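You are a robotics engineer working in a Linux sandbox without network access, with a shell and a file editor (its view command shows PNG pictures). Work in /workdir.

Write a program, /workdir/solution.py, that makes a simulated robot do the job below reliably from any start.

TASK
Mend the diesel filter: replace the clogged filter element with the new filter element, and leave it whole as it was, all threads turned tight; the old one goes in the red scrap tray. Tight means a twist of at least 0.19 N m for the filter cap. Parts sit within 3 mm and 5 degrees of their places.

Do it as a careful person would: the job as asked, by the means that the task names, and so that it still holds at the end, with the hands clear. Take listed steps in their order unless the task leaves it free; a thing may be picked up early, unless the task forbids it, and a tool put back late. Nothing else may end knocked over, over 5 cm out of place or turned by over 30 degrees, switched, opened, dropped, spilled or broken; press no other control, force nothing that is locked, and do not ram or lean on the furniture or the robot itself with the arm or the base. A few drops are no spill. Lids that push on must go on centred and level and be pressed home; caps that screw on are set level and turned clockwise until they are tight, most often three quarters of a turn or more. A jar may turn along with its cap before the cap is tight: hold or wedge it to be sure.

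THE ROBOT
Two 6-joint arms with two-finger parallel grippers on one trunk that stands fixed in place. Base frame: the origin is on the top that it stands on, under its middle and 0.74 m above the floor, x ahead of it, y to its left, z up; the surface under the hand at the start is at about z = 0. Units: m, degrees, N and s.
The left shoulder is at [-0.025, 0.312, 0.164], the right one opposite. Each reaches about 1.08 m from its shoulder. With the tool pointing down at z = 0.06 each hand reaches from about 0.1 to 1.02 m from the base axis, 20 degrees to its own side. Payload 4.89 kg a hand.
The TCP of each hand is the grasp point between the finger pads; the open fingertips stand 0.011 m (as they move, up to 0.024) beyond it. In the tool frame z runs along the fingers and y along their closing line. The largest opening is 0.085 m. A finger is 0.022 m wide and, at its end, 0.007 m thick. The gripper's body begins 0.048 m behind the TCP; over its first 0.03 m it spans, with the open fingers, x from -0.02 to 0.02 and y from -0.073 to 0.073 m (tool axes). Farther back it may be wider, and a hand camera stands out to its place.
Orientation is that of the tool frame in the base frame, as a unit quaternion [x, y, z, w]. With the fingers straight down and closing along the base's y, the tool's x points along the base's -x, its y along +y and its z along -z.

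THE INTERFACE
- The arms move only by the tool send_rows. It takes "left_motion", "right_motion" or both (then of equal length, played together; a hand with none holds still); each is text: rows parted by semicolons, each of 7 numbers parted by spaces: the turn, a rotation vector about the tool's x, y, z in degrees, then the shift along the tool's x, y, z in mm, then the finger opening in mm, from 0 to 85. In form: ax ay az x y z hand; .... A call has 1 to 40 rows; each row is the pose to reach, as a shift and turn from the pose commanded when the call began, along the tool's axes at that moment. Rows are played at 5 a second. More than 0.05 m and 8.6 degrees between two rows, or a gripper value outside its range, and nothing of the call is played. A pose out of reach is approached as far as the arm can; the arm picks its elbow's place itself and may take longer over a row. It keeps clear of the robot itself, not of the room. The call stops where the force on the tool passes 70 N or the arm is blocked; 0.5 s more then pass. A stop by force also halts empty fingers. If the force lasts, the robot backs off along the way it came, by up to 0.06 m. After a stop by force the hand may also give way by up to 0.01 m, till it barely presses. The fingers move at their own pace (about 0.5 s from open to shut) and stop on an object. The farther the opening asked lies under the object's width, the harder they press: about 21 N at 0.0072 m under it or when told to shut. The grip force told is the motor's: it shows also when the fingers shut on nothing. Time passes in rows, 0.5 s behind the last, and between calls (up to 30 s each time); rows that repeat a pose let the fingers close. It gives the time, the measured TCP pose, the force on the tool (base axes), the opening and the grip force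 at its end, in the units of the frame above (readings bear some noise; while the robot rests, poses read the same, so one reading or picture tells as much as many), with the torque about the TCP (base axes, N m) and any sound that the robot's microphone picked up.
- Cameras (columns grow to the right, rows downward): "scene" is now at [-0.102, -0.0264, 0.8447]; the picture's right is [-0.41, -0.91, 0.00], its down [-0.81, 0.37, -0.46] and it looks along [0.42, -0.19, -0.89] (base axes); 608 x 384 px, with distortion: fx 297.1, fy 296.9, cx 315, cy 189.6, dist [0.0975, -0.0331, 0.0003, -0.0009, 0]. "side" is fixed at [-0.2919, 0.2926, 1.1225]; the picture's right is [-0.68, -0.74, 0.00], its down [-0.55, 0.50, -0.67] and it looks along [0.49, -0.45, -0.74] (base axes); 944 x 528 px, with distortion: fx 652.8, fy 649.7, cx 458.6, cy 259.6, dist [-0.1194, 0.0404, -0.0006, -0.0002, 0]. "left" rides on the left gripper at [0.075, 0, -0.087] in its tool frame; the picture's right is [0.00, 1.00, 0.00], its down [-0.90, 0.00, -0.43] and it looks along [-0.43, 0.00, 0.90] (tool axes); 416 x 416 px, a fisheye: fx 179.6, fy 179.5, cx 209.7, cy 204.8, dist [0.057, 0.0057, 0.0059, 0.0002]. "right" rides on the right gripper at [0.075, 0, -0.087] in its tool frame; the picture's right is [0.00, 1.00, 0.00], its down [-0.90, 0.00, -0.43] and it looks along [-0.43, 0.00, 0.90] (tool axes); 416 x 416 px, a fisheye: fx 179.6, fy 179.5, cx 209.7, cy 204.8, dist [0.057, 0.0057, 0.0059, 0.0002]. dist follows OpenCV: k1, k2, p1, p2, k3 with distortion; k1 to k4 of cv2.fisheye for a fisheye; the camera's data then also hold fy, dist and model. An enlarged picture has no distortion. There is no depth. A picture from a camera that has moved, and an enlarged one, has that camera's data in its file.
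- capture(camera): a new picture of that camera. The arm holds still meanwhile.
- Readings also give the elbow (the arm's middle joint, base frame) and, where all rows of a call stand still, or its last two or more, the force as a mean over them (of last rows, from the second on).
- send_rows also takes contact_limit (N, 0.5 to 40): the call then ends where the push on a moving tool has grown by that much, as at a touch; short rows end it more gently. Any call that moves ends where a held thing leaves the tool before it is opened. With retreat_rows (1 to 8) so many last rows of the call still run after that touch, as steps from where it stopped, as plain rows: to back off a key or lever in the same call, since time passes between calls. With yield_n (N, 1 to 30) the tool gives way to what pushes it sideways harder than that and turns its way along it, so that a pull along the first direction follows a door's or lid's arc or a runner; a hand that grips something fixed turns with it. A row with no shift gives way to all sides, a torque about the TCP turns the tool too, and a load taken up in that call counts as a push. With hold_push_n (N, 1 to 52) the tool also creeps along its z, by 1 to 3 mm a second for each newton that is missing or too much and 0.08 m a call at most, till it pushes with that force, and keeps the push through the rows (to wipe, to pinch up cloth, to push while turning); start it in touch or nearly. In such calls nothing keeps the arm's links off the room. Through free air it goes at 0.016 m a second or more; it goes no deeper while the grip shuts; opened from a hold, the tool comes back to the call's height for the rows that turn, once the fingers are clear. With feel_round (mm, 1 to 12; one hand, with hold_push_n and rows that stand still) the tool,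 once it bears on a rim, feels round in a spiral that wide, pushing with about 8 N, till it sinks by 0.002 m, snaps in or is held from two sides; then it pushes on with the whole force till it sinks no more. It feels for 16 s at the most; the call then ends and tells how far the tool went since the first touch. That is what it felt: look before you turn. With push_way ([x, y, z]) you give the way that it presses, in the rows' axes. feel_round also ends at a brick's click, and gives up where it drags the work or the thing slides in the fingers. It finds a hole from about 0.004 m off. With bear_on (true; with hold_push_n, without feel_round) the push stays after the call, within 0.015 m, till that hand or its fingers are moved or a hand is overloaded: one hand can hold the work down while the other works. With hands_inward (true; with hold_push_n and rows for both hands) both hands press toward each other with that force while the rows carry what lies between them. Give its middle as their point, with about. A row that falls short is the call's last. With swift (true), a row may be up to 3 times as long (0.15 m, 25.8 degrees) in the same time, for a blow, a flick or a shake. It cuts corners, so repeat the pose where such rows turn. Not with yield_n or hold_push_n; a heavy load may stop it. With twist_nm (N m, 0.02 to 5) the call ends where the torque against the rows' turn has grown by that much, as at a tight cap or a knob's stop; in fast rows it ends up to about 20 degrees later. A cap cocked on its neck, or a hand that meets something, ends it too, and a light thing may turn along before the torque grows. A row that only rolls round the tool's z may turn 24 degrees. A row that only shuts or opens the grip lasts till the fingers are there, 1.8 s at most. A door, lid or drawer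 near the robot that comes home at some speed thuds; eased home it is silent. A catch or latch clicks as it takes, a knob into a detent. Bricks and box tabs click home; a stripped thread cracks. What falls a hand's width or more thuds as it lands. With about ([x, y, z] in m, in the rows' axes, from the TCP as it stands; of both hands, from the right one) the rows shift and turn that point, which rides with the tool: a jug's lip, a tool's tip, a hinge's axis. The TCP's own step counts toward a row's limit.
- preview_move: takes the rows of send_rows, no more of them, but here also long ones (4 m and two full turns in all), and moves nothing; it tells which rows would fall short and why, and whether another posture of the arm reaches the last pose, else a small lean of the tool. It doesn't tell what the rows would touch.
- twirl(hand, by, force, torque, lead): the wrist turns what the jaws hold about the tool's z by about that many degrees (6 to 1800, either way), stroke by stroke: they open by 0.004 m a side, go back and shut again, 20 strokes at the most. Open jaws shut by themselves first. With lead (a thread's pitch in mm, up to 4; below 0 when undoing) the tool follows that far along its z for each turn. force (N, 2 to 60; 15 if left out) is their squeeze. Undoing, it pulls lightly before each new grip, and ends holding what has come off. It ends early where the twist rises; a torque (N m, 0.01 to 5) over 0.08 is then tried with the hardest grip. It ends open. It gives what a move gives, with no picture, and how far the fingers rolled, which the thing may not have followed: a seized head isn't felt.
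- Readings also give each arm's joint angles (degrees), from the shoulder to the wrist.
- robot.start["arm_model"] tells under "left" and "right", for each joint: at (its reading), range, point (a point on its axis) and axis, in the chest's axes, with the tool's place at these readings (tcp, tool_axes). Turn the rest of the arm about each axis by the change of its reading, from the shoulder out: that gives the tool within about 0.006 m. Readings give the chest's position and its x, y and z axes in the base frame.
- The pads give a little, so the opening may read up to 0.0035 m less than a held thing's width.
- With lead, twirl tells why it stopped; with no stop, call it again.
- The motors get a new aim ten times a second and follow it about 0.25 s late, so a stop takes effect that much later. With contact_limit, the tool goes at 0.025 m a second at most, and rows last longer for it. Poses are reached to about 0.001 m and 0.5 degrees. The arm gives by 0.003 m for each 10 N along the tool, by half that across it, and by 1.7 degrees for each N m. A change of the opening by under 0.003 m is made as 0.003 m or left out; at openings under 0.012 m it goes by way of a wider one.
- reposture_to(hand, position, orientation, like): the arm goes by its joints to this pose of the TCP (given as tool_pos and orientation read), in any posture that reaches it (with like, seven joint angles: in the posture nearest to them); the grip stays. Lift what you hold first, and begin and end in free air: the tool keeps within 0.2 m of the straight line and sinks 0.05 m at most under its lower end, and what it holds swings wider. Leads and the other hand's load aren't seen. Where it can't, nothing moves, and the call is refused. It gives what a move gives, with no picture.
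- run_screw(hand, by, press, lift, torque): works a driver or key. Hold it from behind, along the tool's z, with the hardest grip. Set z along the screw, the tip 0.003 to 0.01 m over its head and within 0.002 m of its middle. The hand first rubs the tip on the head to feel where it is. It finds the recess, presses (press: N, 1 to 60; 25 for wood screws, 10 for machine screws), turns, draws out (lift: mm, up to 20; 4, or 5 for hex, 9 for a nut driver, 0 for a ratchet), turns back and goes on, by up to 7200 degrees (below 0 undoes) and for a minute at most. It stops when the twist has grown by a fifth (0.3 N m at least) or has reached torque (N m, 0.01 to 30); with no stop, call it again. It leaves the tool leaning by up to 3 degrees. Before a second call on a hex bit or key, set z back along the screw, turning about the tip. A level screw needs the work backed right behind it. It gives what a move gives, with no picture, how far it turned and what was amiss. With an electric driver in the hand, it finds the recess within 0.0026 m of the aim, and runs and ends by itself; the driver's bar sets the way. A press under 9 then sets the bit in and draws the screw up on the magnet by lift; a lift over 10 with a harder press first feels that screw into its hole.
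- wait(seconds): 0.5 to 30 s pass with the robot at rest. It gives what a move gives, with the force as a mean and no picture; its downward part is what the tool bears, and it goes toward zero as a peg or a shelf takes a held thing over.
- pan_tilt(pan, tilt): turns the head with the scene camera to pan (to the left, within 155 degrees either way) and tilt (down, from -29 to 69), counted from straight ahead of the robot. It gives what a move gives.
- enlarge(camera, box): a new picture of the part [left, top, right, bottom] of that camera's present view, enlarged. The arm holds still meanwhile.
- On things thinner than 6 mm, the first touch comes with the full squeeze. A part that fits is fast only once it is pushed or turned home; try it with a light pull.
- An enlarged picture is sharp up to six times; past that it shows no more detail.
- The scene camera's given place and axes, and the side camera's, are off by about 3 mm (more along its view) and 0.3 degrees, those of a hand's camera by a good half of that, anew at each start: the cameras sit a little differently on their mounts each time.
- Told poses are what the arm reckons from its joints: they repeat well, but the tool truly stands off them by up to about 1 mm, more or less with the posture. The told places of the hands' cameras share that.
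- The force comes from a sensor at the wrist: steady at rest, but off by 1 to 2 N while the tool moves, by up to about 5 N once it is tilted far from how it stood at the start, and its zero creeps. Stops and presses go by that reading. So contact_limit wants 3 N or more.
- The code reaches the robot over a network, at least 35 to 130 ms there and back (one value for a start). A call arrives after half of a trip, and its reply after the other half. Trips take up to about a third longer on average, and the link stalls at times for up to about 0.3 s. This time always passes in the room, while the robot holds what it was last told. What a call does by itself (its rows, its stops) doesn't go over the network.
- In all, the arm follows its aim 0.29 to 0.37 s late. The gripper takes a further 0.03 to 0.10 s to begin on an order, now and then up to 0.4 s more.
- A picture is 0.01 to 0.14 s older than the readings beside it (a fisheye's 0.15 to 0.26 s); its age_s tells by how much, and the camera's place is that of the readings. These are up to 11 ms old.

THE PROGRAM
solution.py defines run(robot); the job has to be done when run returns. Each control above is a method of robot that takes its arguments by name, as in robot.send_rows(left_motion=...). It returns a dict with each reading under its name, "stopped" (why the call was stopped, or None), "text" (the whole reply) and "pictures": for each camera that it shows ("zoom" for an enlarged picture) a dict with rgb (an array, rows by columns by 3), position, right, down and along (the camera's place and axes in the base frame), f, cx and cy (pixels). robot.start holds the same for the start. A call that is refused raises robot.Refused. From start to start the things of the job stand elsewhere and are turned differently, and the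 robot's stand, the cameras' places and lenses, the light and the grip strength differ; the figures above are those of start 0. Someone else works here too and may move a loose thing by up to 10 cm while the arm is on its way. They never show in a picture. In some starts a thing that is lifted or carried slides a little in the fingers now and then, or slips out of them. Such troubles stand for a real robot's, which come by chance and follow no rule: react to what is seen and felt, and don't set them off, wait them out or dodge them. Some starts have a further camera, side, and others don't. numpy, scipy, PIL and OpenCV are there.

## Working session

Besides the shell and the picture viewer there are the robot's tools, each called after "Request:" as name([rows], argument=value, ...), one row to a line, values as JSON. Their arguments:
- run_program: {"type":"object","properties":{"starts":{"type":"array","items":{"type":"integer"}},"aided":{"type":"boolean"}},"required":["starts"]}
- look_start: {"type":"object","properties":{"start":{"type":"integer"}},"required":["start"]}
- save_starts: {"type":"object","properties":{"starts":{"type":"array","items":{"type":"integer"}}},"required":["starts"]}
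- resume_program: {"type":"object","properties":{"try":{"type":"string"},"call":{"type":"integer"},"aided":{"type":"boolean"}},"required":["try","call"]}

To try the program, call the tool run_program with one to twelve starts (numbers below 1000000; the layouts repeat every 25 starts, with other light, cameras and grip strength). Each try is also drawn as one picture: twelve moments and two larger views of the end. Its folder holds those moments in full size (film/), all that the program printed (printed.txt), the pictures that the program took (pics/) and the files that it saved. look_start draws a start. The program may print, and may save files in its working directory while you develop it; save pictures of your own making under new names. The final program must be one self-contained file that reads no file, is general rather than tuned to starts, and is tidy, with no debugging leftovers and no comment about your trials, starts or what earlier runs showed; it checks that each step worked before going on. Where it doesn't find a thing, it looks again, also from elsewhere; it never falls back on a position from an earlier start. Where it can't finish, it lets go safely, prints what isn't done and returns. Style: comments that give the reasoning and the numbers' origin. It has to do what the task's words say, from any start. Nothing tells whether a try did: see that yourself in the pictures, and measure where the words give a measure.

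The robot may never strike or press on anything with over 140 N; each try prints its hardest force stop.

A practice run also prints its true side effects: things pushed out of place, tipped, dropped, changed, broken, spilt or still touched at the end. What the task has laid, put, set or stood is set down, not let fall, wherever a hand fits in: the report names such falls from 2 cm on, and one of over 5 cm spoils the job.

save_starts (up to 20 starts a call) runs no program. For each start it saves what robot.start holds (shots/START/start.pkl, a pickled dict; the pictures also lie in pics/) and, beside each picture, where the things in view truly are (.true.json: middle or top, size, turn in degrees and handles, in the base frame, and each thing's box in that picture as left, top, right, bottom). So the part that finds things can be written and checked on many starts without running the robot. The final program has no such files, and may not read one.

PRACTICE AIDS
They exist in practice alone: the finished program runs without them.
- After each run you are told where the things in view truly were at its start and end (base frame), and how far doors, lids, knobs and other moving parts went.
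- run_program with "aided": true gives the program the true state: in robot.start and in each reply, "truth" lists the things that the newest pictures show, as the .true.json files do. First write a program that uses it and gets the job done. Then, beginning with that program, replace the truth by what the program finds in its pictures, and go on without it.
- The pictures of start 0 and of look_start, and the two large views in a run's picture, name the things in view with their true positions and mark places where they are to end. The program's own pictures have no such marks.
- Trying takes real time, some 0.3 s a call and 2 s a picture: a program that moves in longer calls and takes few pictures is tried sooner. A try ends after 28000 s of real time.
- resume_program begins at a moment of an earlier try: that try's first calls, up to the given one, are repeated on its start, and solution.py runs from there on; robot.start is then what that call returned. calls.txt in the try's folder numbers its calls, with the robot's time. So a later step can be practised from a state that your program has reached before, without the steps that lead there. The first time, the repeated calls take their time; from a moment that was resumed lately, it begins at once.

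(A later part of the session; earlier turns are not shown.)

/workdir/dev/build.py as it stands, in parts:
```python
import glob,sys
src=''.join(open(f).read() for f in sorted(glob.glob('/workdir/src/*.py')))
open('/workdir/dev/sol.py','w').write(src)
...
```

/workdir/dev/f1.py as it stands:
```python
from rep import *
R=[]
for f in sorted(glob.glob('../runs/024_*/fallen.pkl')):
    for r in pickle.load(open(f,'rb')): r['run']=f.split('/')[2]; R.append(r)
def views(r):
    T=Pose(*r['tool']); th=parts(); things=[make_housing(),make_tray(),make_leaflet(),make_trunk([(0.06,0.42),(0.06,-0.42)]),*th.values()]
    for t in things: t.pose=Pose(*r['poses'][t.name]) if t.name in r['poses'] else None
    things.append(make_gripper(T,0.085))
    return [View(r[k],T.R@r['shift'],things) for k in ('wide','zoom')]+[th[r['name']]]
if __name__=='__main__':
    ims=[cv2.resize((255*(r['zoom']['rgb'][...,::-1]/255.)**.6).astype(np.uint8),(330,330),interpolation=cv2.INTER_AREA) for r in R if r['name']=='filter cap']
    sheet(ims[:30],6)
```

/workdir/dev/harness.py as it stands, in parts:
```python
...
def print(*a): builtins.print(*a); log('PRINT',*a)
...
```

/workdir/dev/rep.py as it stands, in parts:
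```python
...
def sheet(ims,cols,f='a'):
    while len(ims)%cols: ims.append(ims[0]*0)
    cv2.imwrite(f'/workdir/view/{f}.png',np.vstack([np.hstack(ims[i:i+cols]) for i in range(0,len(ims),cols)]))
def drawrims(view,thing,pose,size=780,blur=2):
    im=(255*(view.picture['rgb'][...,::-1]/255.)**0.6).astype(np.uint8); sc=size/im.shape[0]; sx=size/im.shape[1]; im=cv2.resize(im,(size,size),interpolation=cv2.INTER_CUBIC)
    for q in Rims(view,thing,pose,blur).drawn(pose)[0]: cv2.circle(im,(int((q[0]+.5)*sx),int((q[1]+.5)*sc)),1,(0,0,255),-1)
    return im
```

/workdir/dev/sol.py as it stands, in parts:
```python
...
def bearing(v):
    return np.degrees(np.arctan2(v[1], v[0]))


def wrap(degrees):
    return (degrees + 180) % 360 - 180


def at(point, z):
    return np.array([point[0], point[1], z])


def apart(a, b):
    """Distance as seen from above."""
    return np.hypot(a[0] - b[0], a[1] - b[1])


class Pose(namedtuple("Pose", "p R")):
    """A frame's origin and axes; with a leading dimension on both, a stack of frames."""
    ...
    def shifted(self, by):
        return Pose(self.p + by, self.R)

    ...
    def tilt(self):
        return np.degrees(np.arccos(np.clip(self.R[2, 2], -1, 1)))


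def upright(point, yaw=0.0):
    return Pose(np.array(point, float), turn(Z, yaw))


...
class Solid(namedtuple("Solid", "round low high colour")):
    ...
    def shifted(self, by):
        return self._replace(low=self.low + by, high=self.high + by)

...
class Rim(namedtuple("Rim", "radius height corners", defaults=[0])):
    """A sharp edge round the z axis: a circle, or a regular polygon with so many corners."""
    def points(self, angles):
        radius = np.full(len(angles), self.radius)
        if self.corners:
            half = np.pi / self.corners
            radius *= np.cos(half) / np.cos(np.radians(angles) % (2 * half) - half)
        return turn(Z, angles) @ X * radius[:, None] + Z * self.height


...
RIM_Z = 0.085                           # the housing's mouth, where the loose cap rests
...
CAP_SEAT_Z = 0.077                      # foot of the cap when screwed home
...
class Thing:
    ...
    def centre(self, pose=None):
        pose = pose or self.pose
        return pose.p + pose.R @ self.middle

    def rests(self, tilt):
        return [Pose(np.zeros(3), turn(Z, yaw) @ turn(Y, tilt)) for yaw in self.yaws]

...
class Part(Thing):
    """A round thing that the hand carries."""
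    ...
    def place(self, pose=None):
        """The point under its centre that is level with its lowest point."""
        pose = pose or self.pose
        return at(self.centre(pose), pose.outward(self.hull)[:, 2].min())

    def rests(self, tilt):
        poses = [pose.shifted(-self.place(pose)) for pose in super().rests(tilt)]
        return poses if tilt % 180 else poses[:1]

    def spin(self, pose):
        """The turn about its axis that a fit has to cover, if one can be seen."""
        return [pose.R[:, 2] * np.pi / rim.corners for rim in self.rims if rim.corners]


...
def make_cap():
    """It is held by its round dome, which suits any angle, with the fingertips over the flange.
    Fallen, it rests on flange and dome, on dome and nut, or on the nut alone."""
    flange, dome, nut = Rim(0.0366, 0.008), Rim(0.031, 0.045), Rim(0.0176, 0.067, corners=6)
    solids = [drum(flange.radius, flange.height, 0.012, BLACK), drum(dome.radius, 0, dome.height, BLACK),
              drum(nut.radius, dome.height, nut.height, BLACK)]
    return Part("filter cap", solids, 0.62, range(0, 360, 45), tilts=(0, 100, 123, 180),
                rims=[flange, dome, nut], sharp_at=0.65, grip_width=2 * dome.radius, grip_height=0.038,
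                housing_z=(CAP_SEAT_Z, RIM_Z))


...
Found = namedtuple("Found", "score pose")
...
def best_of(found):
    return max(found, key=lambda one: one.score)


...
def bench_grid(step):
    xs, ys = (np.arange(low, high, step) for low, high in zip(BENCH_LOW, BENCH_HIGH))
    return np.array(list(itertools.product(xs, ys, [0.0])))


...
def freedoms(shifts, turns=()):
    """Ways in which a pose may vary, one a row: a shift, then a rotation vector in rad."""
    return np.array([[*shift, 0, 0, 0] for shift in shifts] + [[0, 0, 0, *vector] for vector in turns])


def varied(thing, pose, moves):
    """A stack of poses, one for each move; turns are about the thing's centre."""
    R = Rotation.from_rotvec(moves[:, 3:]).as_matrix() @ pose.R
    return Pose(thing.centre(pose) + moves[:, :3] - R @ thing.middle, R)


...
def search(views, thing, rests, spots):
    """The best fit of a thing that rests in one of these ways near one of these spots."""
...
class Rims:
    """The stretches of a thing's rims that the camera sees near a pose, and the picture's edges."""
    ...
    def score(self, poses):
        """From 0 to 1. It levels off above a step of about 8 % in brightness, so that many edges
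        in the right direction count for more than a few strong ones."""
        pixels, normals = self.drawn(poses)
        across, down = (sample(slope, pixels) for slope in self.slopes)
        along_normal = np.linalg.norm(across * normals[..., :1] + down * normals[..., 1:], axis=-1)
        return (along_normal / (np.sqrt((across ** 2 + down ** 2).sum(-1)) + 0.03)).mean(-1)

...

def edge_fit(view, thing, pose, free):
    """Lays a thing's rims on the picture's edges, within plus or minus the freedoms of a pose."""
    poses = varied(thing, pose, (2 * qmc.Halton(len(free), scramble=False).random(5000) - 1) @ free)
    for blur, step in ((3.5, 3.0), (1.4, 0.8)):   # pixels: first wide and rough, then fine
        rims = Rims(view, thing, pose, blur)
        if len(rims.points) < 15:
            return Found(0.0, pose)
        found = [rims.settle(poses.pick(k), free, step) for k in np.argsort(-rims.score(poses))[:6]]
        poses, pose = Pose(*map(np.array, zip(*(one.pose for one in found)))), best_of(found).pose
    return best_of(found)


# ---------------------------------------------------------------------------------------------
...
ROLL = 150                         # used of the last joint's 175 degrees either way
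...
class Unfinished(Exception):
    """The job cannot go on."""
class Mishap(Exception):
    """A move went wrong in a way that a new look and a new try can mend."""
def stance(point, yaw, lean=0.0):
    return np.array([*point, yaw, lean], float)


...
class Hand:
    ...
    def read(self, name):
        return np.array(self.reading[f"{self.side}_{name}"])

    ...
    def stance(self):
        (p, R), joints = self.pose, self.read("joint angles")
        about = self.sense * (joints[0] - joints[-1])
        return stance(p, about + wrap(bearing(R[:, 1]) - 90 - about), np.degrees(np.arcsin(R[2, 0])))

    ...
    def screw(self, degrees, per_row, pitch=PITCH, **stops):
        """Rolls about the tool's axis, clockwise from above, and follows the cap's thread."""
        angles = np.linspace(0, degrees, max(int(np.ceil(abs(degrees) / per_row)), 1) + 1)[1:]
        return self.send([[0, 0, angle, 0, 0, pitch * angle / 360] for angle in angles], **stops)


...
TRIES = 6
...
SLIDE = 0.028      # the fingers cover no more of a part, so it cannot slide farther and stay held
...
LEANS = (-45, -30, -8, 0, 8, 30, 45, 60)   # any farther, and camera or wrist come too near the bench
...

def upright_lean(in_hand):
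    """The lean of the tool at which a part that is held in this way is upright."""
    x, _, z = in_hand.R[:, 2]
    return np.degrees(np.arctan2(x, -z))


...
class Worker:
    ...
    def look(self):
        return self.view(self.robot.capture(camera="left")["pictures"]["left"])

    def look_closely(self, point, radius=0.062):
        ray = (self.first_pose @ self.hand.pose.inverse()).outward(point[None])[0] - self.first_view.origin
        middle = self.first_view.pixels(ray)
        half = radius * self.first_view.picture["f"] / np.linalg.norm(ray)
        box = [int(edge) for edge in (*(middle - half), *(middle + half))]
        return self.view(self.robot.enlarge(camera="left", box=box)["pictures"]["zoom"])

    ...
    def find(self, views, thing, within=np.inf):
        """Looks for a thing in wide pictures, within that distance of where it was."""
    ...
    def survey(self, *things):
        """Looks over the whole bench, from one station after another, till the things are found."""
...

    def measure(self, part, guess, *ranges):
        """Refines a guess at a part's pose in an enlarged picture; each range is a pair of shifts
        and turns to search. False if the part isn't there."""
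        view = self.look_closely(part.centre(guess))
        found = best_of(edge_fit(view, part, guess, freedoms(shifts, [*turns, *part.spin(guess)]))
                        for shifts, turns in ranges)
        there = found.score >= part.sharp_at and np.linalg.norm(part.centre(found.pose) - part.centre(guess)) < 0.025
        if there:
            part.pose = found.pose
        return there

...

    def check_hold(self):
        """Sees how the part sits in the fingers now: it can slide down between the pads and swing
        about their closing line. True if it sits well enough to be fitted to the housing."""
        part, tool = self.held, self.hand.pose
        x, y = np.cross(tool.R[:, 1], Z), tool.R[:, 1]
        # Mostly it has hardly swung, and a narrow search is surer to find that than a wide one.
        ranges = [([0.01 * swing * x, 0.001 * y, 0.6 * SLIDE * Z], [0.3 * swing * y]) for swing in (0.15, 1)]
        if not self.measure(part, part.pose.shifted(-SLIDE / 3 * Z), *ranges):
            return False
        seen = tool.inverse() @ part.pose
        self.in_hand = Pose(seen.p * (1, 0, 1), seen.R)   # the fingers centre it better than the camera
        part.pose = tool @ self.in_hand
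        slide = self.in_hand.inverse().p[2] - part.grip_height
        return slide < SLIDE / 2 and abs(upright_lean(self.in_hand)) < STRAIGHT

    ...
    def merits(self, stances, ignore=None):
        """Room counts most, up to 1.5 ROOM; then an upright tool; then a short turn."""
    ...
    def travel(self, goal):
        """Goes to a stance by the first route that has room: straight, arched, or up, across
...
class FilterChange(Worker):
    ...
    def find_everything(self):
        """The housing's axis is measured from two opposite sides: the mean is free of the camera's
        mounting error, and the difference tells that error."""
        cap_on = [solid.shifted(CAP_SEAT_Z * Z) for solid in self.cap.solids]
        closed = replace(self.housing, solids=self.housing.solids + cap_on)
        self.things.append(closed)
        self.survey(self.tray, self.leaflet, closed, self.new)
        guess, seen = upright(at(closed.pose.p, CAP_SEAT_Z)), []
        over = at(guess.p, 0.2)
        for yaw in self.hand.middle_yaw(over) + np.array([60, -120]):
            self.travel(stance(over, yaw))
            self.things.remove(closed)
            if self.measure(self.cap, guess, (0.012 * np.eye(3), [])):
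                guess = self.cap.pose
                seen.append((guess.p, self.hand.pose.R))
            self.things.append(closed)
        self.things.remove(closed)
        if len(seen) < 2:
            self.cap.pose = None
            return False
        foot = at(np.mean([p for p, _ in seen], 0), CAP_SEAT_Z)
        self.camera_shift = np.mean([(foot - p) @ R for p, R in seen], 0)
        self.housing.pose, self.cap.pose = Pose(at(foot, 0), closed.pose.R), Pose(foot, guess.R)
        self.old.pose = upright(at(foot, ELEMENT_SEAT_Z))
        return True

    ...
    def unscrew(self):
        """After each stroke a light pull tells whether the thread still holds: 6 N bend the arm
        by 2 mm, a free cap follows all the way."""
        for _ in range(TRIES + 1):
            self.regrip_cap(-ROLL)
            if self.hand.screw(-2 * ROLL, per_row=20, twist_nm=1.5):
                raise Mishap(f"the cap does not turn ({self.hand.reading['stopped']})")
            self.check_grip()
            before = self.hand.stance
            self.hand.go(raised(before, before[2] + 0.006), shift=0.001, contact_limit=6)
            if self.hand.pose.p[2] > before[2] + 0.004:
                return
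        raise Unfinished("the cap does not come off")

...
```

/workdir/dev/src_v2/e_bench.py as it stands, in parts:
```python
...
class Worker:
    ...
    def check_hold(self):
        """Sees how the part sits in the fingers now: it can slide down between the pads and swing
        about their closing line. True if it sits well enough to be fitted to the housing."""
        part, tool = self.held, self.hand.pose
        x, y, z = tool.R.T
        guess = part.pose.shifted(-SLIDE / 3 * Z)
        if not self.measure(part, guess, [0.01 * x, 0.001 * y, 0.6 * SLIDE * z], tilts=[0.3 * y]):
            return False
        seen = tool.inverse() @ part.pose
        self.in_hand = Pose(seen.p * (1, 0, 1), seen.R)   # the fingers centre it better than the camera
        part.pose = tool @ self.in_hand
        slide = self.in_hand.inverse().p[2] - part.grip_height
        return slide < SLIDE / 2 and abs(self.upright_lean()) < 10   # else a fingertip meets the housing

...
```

View /workdir/view/a.png

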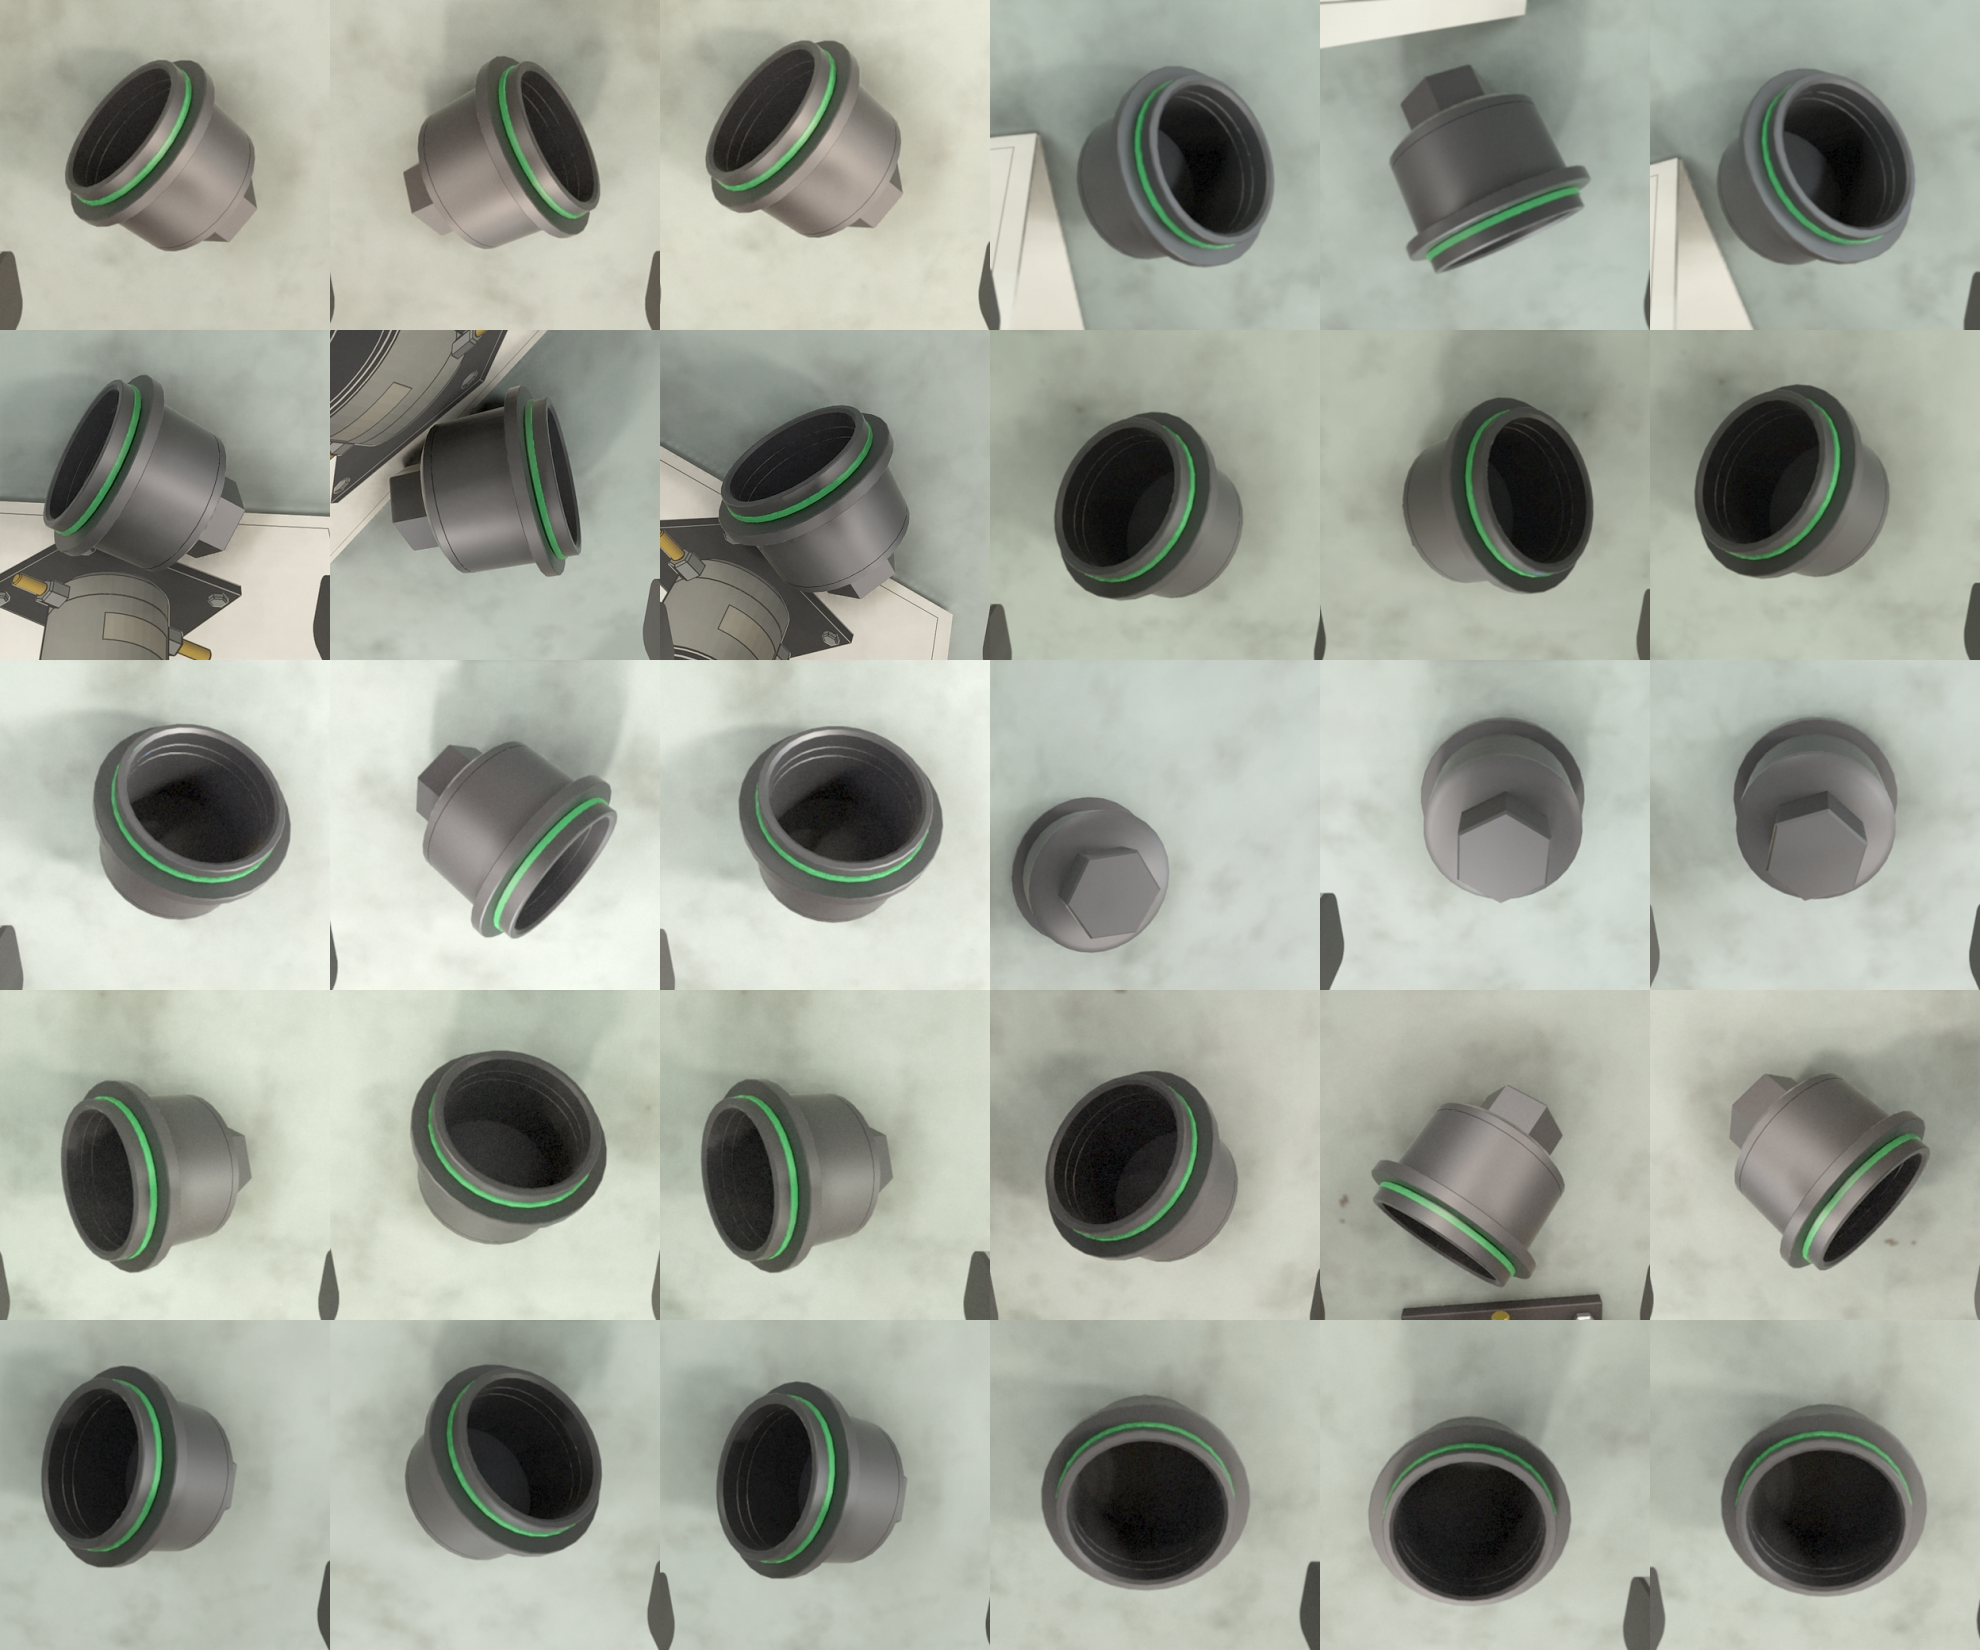

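```bash
cd /workdir/dev && export OMP_NUM_THREADS=1 && cat > f2.py <<'EOF'
from f1 import *
out=[]; ims=[]
for r in [r for r in R if r['name']=='filter cap' and r['t']['tilt']>5][::2]:
    w,z,cap=views(r); cap.rims=[*cap.rims,Rim(0.0275,0),Rim(0.0312,0.005),Rim(0.0312,0.0078)]
    c=np.array(r['t']['centre']); t0=time.time()
    F=[]
    for rest in cap.rests(r['t']['tilt']):
        g=rest.shifted(c-cap.centre(rest))
        F.append(edge_fit(z,cap,g,freedoms([.003*X,.003*Y],[*([.4*Z] if r['t']['tilt']<170 else []),*cap.spin(g)])))
    f=best_of(F); print(r['run'],r['t']['tilt'],np.round([x.score for x in F],2),((cap.centre(f.pose)-c)*1000).round(1),'%.0f'%f.pose.tilt(),'%.1fs'%(time.time()-t0))
    out.append((z,cap,f.pose)); ims.append(drawrims(z,cap,f.pose,480))
sheet(ims[:12],4)
for k in range(6):
    rim=out[0][1].rims[k]; tab={}
    for z,cap,pose in out:
        keep=cap.rims; cap.rims=[rim]; RR=Rims(z,cap,pose,1.4); cap.rims=keep
        if len(RR.points)<10: continue
        P,Bs=RR.points.copy(),RR.beside.copy()
        for dr in np.arange(-2,2.1,.5):
            for dh in np.arange(-2,2.1,.5):
                s=np.array([1+dr/1000/rim.radius]*2+[1]); RR.points,RR.beside=P*s+dh/1000*Z,Bs*s+dh/1000*Z
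                tab.setdefault((dr,dh),[]).append(RR.score(Pose(pose.p[None],pose.R[None]))[0])
    b=max(tab,key=lambda k:np.mean(tab[k])); print(rim,'now %.2f'%np.mean(tab[0,0]),b,'%.2f'%np.mean(tab[b]))
EOF
time python3 f2.py
```

```text
024_start0 105 [0.84 0.84 0.85 0.51 0.46 0.59 0.46 0.45] [-0.3 -0.7  0. ] 106 4.7s
024_start0 105 [0.84 0.83 0.84 0.51 0.44 0.58 0.43 0.43] [-0.1 -0.3  0. ] 106 4.3s
024_start1 126 [0.79 0.45 0.49 0.49 0.44 0.36 0.79 0.79] [ 0.5 -0.2  0. ] 125 5.8s
024_start10 100 [0.44 0.79 0.79 0.48 0.51 0.45 0.39 0.46] [-0.6  0.1  0. ] 101 4.3s
024_start10 100 [0.8  0.79 0.79 0.48 0.49 0.61 0.61 0.47] [-1.1 -0.6  0. ] 101 4.5s
024_start11 126 [0.84 0.85 0.84 0.67 0.51 0.46 0.57 0.45] [-0.6 -0.4  0. ] 127 5.6s
024_start14 126 [0.85 0.85 0.52 0.43 0.52 0.49 0.66 0.85] [-1.4  0.2  0. ] 126 5.6s
024_start14 126 [0.84 0.84 0.53 0.5  0.48 0.54 0.62 0.84] [-0.9  0.2  0. ] 125 5.3s
024_start3 126 [0.5  0.82 0.82 0.82 0.55 0.51 0.48 0.49] [ 0.3 -1.8  0. ] 127 5.5s
024_start36 126 [0.84 0.84 0.83 0.48 0.56 0.48 0.45 0.55] [ 0.  -0.5  0. ] 126 5.2s
024_start36 126 [0.82 0.83 0.83 0.49 0.48 0.48 0.5  0.46] [1.4 0.  0. ] 125 5.0s
024_start4 126 [0.64 0.84 0.84 0.83 0.42 0.47 0.58 0.45] [-1.3 -1.2  0. ] 127 5.3s
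024_start6 180 [0.85] [-0.2  0.2  0. ] 180 0.3s
024_start6 180 [0.85] [-0.   0.2  0. ] 180 0.4s
024_start7 101 [0.44 0.83 0.83 0.38 0.51 0.59 0.6  0.53] [ 0.4 -1.1  0. ] 101 4.1s
024_start8 101 [0.83 0.83 0.46 0.54 0.48 0.48 0.46 0.83] [-1.5 -0.3  0. ] 102 4.0s
024_start8 101 [0.82 0.83 0.44 0.51 0.5  0.48 0.47 0.83] [-1.6 -0.4  0. ] 102 3.9s
Rim(radius=0.0366, height=0.008, corners=0) now 0.84 (np.float64(0.0), np.float64(0.5)) 0.87
Rim(radius=0.031, height=0.045, corners=0) now 0.81 (np.float64(0.0), np.float64(0.0)) 0.81Traceback (most recent call last):
  File "/workdir/dev/f2.py", line 23, in <module>
    b=max(tab,key=lambda k:np.mean(tab[k])); print(rim,'now %.2f'%np.mean(tab[0,0]),b,'%.2f'%np.mean(tab[b]))
ValueError: max() iterable argument is empty

real	1m15.679s
user	1m13.326s
sys	0m3.098s
```

View /workdir/view/a.png

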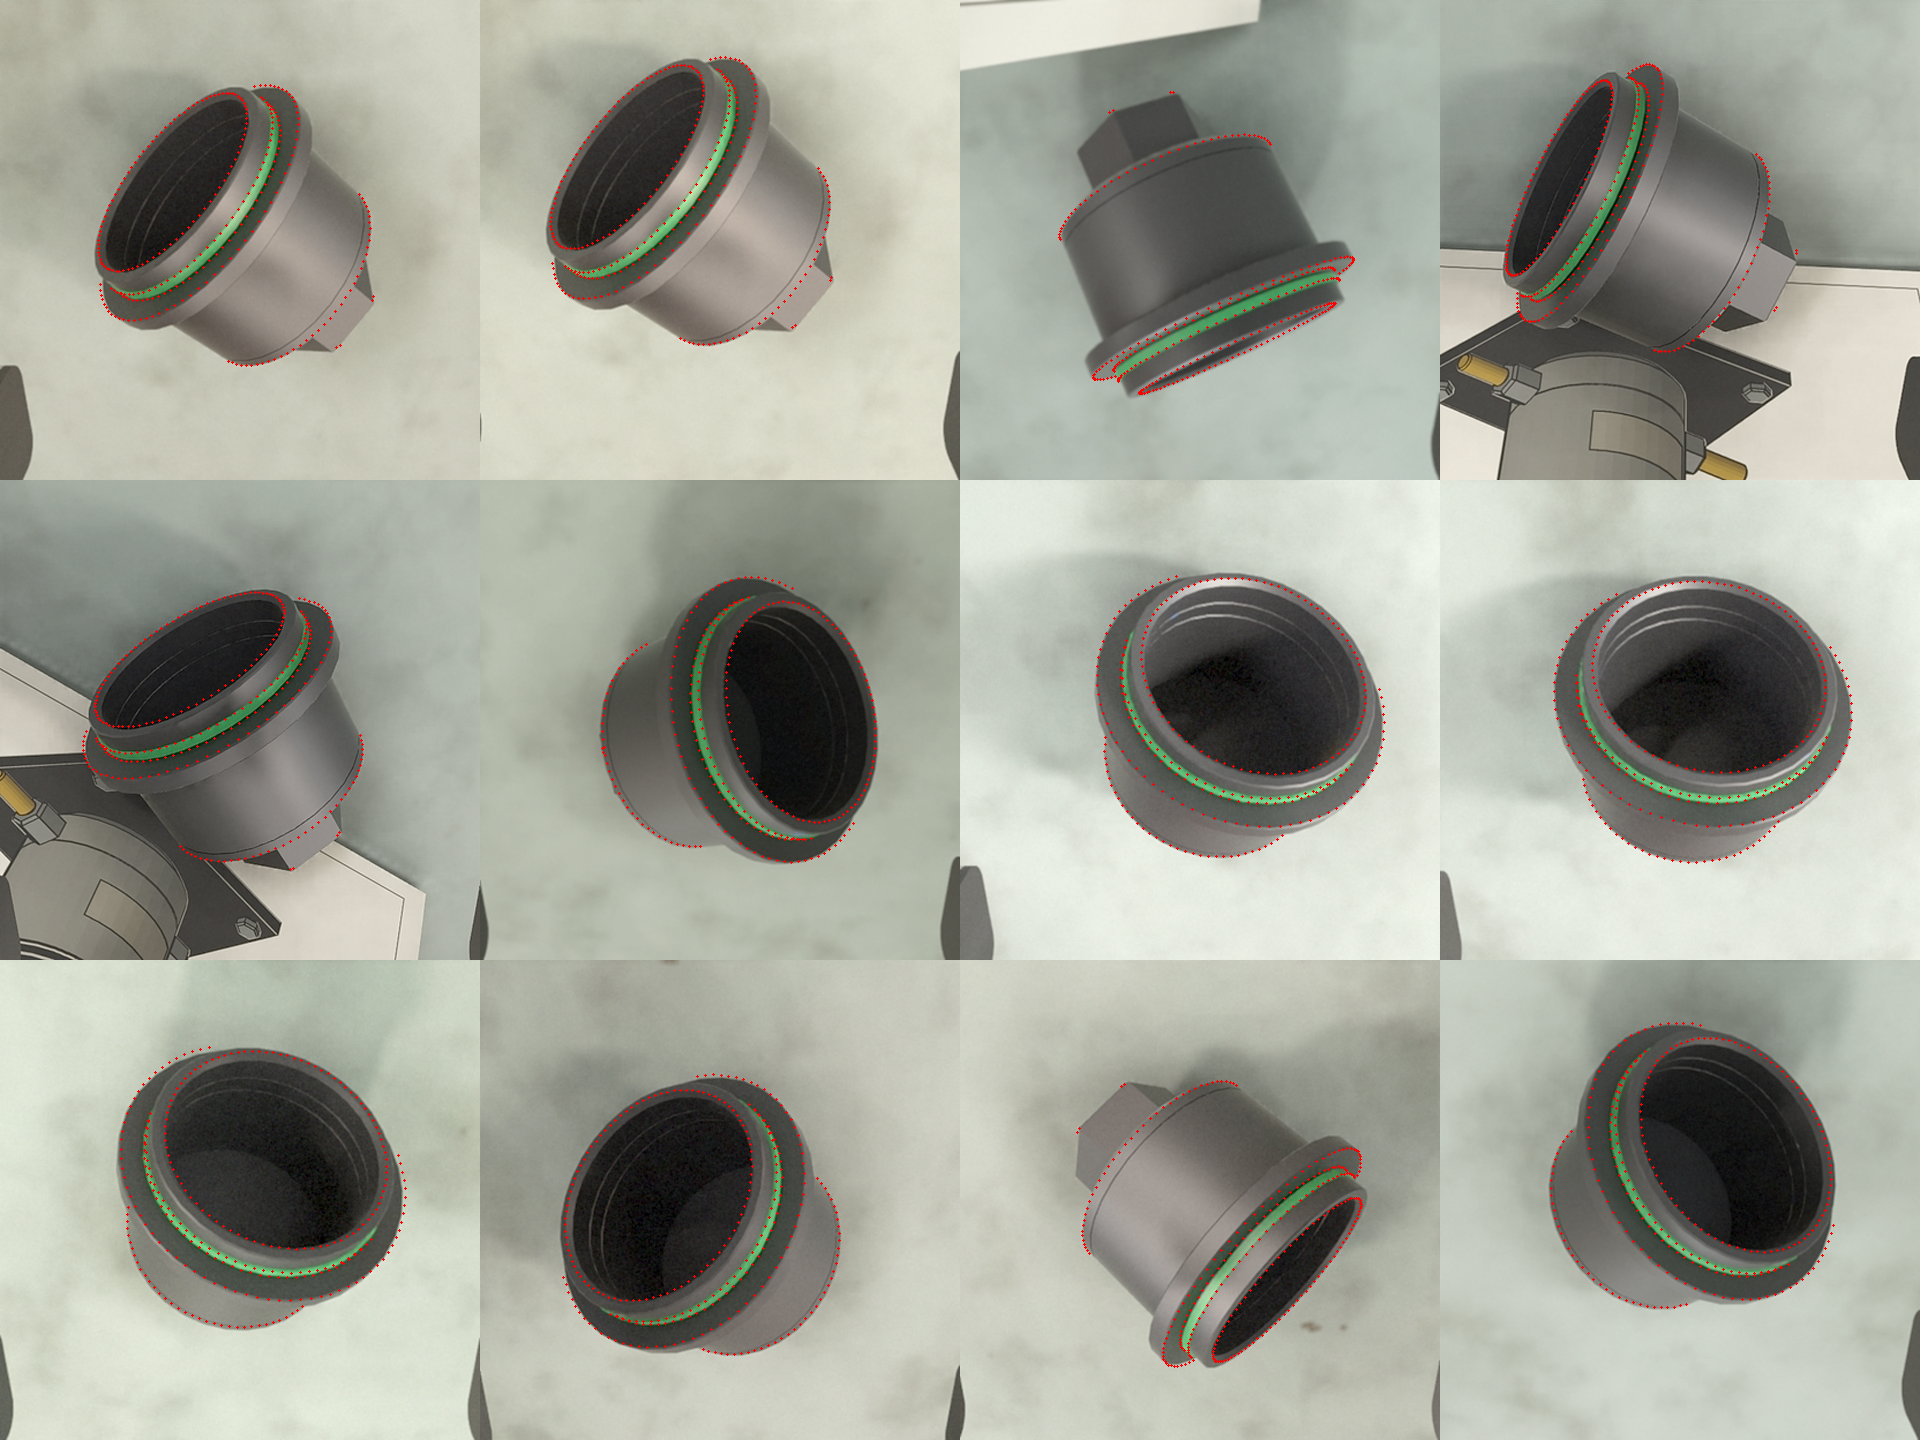

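```bash
cd /workdir && cat > dev/ed.py <<'EOF'
def sub(f,a,b):
    s=open(f).read(); assert s.count(a)==1,(f,a,s.count(a)); open(f,'w').write(s.replace(a,b))
def between(f,a,b,new):
    s=open(f).read(); i=s.index(a); j=s.index(b,i); open(f,'w').write(s[:i]+new+s[j:])
A,B,C,D,E,F=['/workdir/src/'+n+'.py' for n in 'a_geometry b_things c_vision d_hand e_bench f_job'.split()]
EOF
PYTHONPATH=dev python3 - <<'EOF'
from ed import *
sub(B,'''    return Part("filter cap", solids, 0.62, range(0, 360, 45), tilts=(0, 100, 123, 180),
                rims=[flange, dome, nut], sharp_at=0.65, grip_width=2 * dome.radius, grip_height=0.038,
                housing_z=(CAP_SEAT_Z, RIM_Z))''','''    mouth, seal = Rim(0.0275, 0), [Rim(0.0312, 0.005), Rim(0.0312, 0.0078)]
    return Part("filter cap", solids, 0.62, range(0, 360, 60), tilts=(0, 101, 126, 180),
                rims=[flange, dome, nut, mouth, *seal], sharp_at=0.65, grip_width=2 * dome.radius,
                grip_height=0.038, housing_z=(CAP_SEAT_Z, RIM_Z))''')
between(C,"def edge_fit(","    for blur, step in",'''def edge_fit(view, part, guess, shifts, turns=()):
    """Lays a part's rims on the picture's edges, within plus or minus these shifts and turns."""
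    pose, free = guess, freedoms(shifts, [*turns, *part.spin(guess)])
    poses = varied(part, pose, (2 * qmc.Halton(len(free), scramble=False).random(5000) - 1) @ free)
''')
sub(C,"rims = Rims(view, thing, pose, blur)","rims = Rims(view, part, pose, blur)")
sub(C,'''best_of(found).pose
    return best_of(found)
''','''best_of(found).pose
    strayed = np.linalg.norm(part.centre(pose) - part.centre(guess)) > 1.5 * np.linalg.norm(shifts)
    return Found(0.0, guess) if strayed else best_of(found)
''')
between(E,"    def measure(","    def check_hold(",'''    def measure(self, part, searches):
        """Measures a part's pose in an enlarged picture. Each search is a guess with its ranges;
        they are tried till one fits beyond doubt. False if the part isn't there."""
        view, found = self.look_closely(part.centre(searches[0][0])), Found(0.0, None)
        for ranges in searches:
            if found.score < part.sharp_at + 0.1:
                found = best_of([found, edge_fit(view, part, *ranges)])
        if found.score >= part.sharp_at:
            part.pose = found.pose
        return found.score >= part.sharp_at

    def hover(self, point, turned=0):
        """Brings the open hand 0.05 m over a point, from where the camera sees what is under it;
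        for another view, turned by so much at least."""
        yaws = [yaw for yaw in self.yaws(point) if abs(wrap(yaw - self.hand.stance[3])) >= turned]
        stances = np.array([stance(point + 0.05 * Z, yaw, lean) for yaw in yaws for lean in LEANS])
        self.travel(stances[np.argmax(self.merits(stances))])

    def locate(self, part):
        """Goes over a part and measures where it is now, wherever it has been moved or has fallen."""
        axis = self.housing.pose.p
        if apart(part.centre(), axis) < 0.05:
            guess = upright(at(axis, np.mean(part.housing_z)))
            for turned in (0, 60):
                self.hover(at(axis, part.housing_z[1] + part.size[2]), turned)
                if self.measure(part, [(guess, np.diag([0.004, 0.004, 0.008]))]):
                    return
            if not self.find([self.look()], part, within=0.2):
                self.survey(part)
        for attempt in range(2 * TRIES):
            expected = part.centre()
            self.hover(at(expected, part.size[2]), turned=60 if attempt > 2 else 0)
            if not self.find([self.look()], part, within=0.15):
                self.survey(part)
            elif apart(part.centre(), expected) < 0.02 and self.measure(part, resting_searches(part)):
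                # A fallen part has stopped rolling when two measurements agree.
                if part.pose.tilt() < 45 or apart(part.centre(), expected) < 0.003:
                    return
        raise Unfinished(f"the {part.name} could not be located")

''')
sub(E,'''        ranges = [([0.01 * swing * x, 0.001 * y, 0.6 * SLIDE * Z], [0.3 * swing * y]) for swing in (0.15, 1)]
        if not self.measure(part, part.pose.shifted(-SLIDE / 3 * Z), *ranges):
''','''        guess = part.pose.shifted(-SLIDE / 3 * Z)
        if not self.measure(part, [(guess, [0.01 * swing * x, 0.001 * y, 0.6 * SLIDE * Z], [0.3 * swing * y])
                                   for swing in (0.15, 1)]):
''')
sub(E,'''def upright_lean(in_hand):''','''def resting_searches(part):
    """Edge searches for all ways in which a part can rest: its outline alone hardly tells them apart."""
    return [(rest.shifted(part.place()), [0.012 * X, 0.012 * Y], [0.5 * Z, 0.1 * rest.R[:, 1]] if tilt % 180 else [])
            for tilt in part.tilts for rest in part.rests(tilt)]


def upright_lean(in_hand):''')
sub(F,"self.measure(self.cap, guess, (0.012 * np.eye(3), []))","self.measure(self.cap, [(guess, 0.012 * np.eye(3))])")
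sub(F,'''            if self.hand.screw(-2 * ROLL, per_row=20, twist_nm=1.5):
                raise Mishap(f"the cap does not turn ({self.hand.reading['stopped']})")
''','''            self.hand.screw(-2 * ROLL, per_row=20, twist_nm=1.5)
''')
EOF
cd dev && export OMP_NUM_THREADS=1 && cat > f3.py <<'EOF'
from f1 import *
ims=[]
for r in [r for r in R if r['name']==sys.argv[1]]:
    w,z,p=views(r); c=np.array(r['t']['centre']); t0=time.time()
    spots=bench_grid(p.radius/4); spots=spots[apart(spots.T,c)<.15]
    f=best_of(search([w],p,p.rests(t),spots) for t in p.tilts); p.pose=f.pose
    S=resting_searches(p); F=[edge_fit(z,p,*s) for s in S]
    k=next((i for i,x in enumerate(F) if x.score>=p.sharp_at+.1),int(np.argmax([x.score for x in F]))); g=F[k]
    print(r['run'][4:],r['t']['tilt'],'col %.2f %.0f'%(f.score,f.pose.tilt()),((p.centre(f.pose)-c)*1000).round(0)[:2],'%.0f'%bearing(f.pose.R[:,2]),'|',' '.join('%02.0f'%(x.score*100) for x in F),'|',((p.centre(g.pose)-c)*1000).round(1)[:2],'%.0f %.0f'%(g.pose.tilt(),bearing(g.pose.R[:,2])),'%.0fs'%(time.time()-t0),flush=True)
EOF
(timeout 570 python3 f3.py 'filter cap' > f3a.txt 2>&1 &  sleep 2; timeout 560 python3 f3.py 'new element' > f3b.txt 2>&1; wait); cat f3a.txt f3b.txt
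```

```text
start0 105 col 0.88 101 [-1. -3.] 46 | 49 85 85 55 52 55 51 83 84 53 53 49 52 47 | [-0.3 -0.7] 106 46 23s
start0 105 col 0.87 101 [ 0. -1.] 46 | 46 83 83 49 49 57 50 83 83 50 52 49 52 46 | [-0.2  0.2] 106 46 23s
start0 105 col 0.88 101 [-1. -2.] 46 | 50 84 84 57 52 62 50 61 85 52 51 53 54 45 | [-0.  -0.4] 106 46 24s
start1 126 col 0.81 126 [-4. 15.] 61 | 55 82 72 72 50 51 82 82 59 51 63 82 82 54 | [-0.5  0.8] 126 -54 24s
start1 126 col 0.81 126 [ 1. -2.] -55 | 47 59 53 46 46 47 57 76 53 50 51 75 76 44 | [ 0.8 -0.8] 125 -55 32s
start1 126 col 0.78 126 [-5. 16.] 60 | 56 81 71 74 51 68 81 81 62 76 67 81 80 59 | [-1.   0.6] 126 -55 28s
start10 100 col 0.89 101 [-1. -1.] 53 | 47 79 79 51 48 63 53 50 76 53 58 49 52 43 | [-1.   0.2] 101 53 21s
start10 100 col 0.90 101 [ 2. -2.] 54 | 51 49 77 55 68 52 52 47 55 53 56 51 49 50 | [-0.1 -0.3] 101 53 35s
start10 100 col 0.89 101 [-1. -3.] 48 | 47 79 79 51 48 60 53 49 78 46 57 51 51 45 | [-1.2 -0.6] 101 53 34s
start11 126 col 0.90 126 [-3.  0.] 57 | 52 85 85 59 53 53 62 84 84 84 54 00 57 53 | [-1.2 -0.9] 127 48 35s
start11 126 col 0.90 126 [ 2. -2.] 43 | 46 65 85 51 52 46 51 84 84 84 52 66 58 52 | [-0.6 -0.4] 126 48 34s
start11 126 col 0.91 126 [-2.  0.] 49 | 53 85 85 59 53 59 62 84 84 84 53 00 55 53 | [-0.8 -0.5] 127 47 38s
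start14 126 col 0.91 126 [-2. -1.] -14 | 56 85 50 64 62 56 85 84 66 59 69 66 84 56 | [-1.3  0. ] 125 -15 33s
start14 126 col 0.86 126 [ 2. -3.] -12 | 40 81 47 50 51 47 51 80 47 46 45 46 80 45 | [-0.3  0.1] 125 -15 35s
start14 126 col 0.89 0 [-5.  2.] 0 | 51 72 48 67 54 56 84 82 82 57 73 60 82 54 | [-1.3  0.2] 125 -15 35s
start2 0 col 0.96 0 [ 18. -23.] 0 | 80 44 53 48 47 52 46 57 56 60 56 49 56 53 | [ 11.7 -13.1] 0 0 42s
start2 0 col 0.95 0 [ 1. -2.] 0 | 79 53 49 57 47 45 51 53 53 57 52 43 49 49 | [-0.9  0.8] 0 0 39s
start0 90 col 0.77 90 [ 0. -1.] 79 | 40 63 82 82 82 82 43 | [ 0.4 -0.5] 89 79 4s
start0 90 col 0.77 90 [1. 1.] 79 | 43 59 59 81 81 63 58 | [0.5 0. ] 89 79 5s
start0 90 col 0.78 90 [ 0. -1.] 79 | 38 63 81 81 81 81 79 | [ 0.5 -0.1] 89 79 3s
start1 90 col 0.63 90 [-1.  0.] -26 | 41 82 70 50 61 79 79 | [0.1 0.6] 95 -23 3s
start1 90 col 0.68 90 [-1.  1.] -21 | 38 82 80 44 43 83 83 | [-0.8  1.2] 91 -24 3s
start1 90 col 0.63 90 [-1. -1.] 156 | 41 82 71 50 52 64 79 | [-0.1  0.5] 95 -23 3s
start10 90 col 0.76 90 [-0. -2.] -6 | 40 83 83 71 34 64 85 | [-0.4 -0.5] 95 -3 3s
start10 90 col 0.69 90 [ 1. -2.] -4 | 43 86 86 58 54 87 87 | [-0.1 -1.1] 90 -4 3s
start10 90 col 0.77 90 [-0. -1.] 174 | 40 83 84 70 34 43 85 | [-0.4 -0.5] 95 -3 3s
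start11 90 col 0.81 90 [-1. -0.] 22 | 42 85 85 68 70 50 63 | [0.7 0.6] 94 21 3s
start11 90 col 0.70 90 [ 1. -0.] 22 | 38 85 85 85 84 55 83 | [0.2 0.3] 89 21 3s
start11 90 col 0.78 90 [-1.  0.] 21 | 42 84 84 68 69 73 44 | [0.2 0.9] 95 21 3s
start14 90 col 0.77 90 [-1. -2.] 47 | 42 80 80 80 69 50 49 | [-0.5 -0.5] 88 46 3s
start14 90 col 0.56 90 [-1.  1.] 46 | 42 81 81 81 87 49 48 | [-0.4  0.4] 89 46 4s
start14 90 col 0.65 90 [ 2. -0.] 44 | 40 76 75 86 86 86 48 | [-0.  -0.2] 90 45 3s
start2 90 col 0.78 90 [-1. -1.] 31 | 43 82 82 82 74 54 54 | [-0.5  0.1] 96 30 3s
start2 90 col 0.67 90 [-0.  1.] 30 | 45 84 73 76 57 56 82 | [-0.3 -0.1] 91 30 4s
start2 90 col 0.79 90 [-0. -1.] 31 | 42 83 83 83 75 55 55 | [0.3 0.2] 95 30 4s
start3 90 col 0.74 90 [-1. -1.] 26 | 42 83 83 83 75 54 74 | [ 0.2 -0.8] 95 26 4s
start3 90 col 0.60 90 [0. 0.] 25 | 44 74 74 74 33 46 81 | [ 0.9 -0.3] 86 -154 4s
start3 90 col 0.74 90 [-1. -1.] 26 | 42 83 83 83 75 54 50 | [ 0.1 -0.2] 95 26 3s
start36 90 col 0.78 90 [-1. -1.] 7 | 40 85 85 67 34 40 83 | [ 0.2 -0.7] 94 6 3s
start36 90 col 0.68 90 [ 1. -2.] 7 | 41 85 85 85 52 84 84 | [ 0.2 -0.8] 90 6 3s
start36 90 col 0.74 90 [-1. -1.] 8 | 42 84 84 69 68 41 67 | [ 0.3 -0.7] 95 6 3s
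start4 90 col 0.67 90 [ 0. -1.] 85 | 38 45 84 84 84 84 83 | [-0.1 -0.5] 89 87 3s
start4 90 col 0.66 90 [-1.  1.] 86 | 39 38 32 82 82 82 60 | [-0.3 -0.3] 90 87 4s
start4 90 col 0.71 90 [-0. -1.] 87 | 39 44 85 85 85 85 83 | [ 0.1 -0.6] 89 87 3s
start6 90 col 0.78 90 [-1. -0.] 52 | 42 79 80 79 79 53 49 | [-0.7  0.2] 87 52 3s
start6 90 col 0.75 90 [ 0. -0.] 49 | 38 79 79 79 79 52 42 | [-0.8  1.1] 96 53 3s
start6 90 col 0.79 90 [-2. -0.] 52 | 41 80 80 80 80 72 53 | [-0.8  0.1] 87 53 4s
start7 90 col 0.75 90 [-2. -1.] 114 | 42 84 53 85 85 85 85 | [-0.5 -0.4] 88 -68 4s
start7 90 col 0.69 90 [-1.  1.] 110 | 42 69 00 50 80 80 80 | [-0.3  0.2] 89 112 6s
start7 90 col 0.76 90 [-1. -1.] 113 | 44 68 56 84 85 85 85 | [ 0.3 -1.3] 92 112 5s
start8 90 col 0.73 90 [-0. -1.] 129 | 44 83 56 86 85 86 83 | [-0.  -0.4] 87 -51 4s
start8 90 col 0.74 90 [ 2. -1.] 131 | 42 74 42 58 71 83 83 | [ 0.7 -0.1] 95 129 4s
start8 90 col 0.70 90 [-0. -1.] 130 | 45 84 55 85 85 85 85 | [-0.3 -0.2] 88 -51 4s
```

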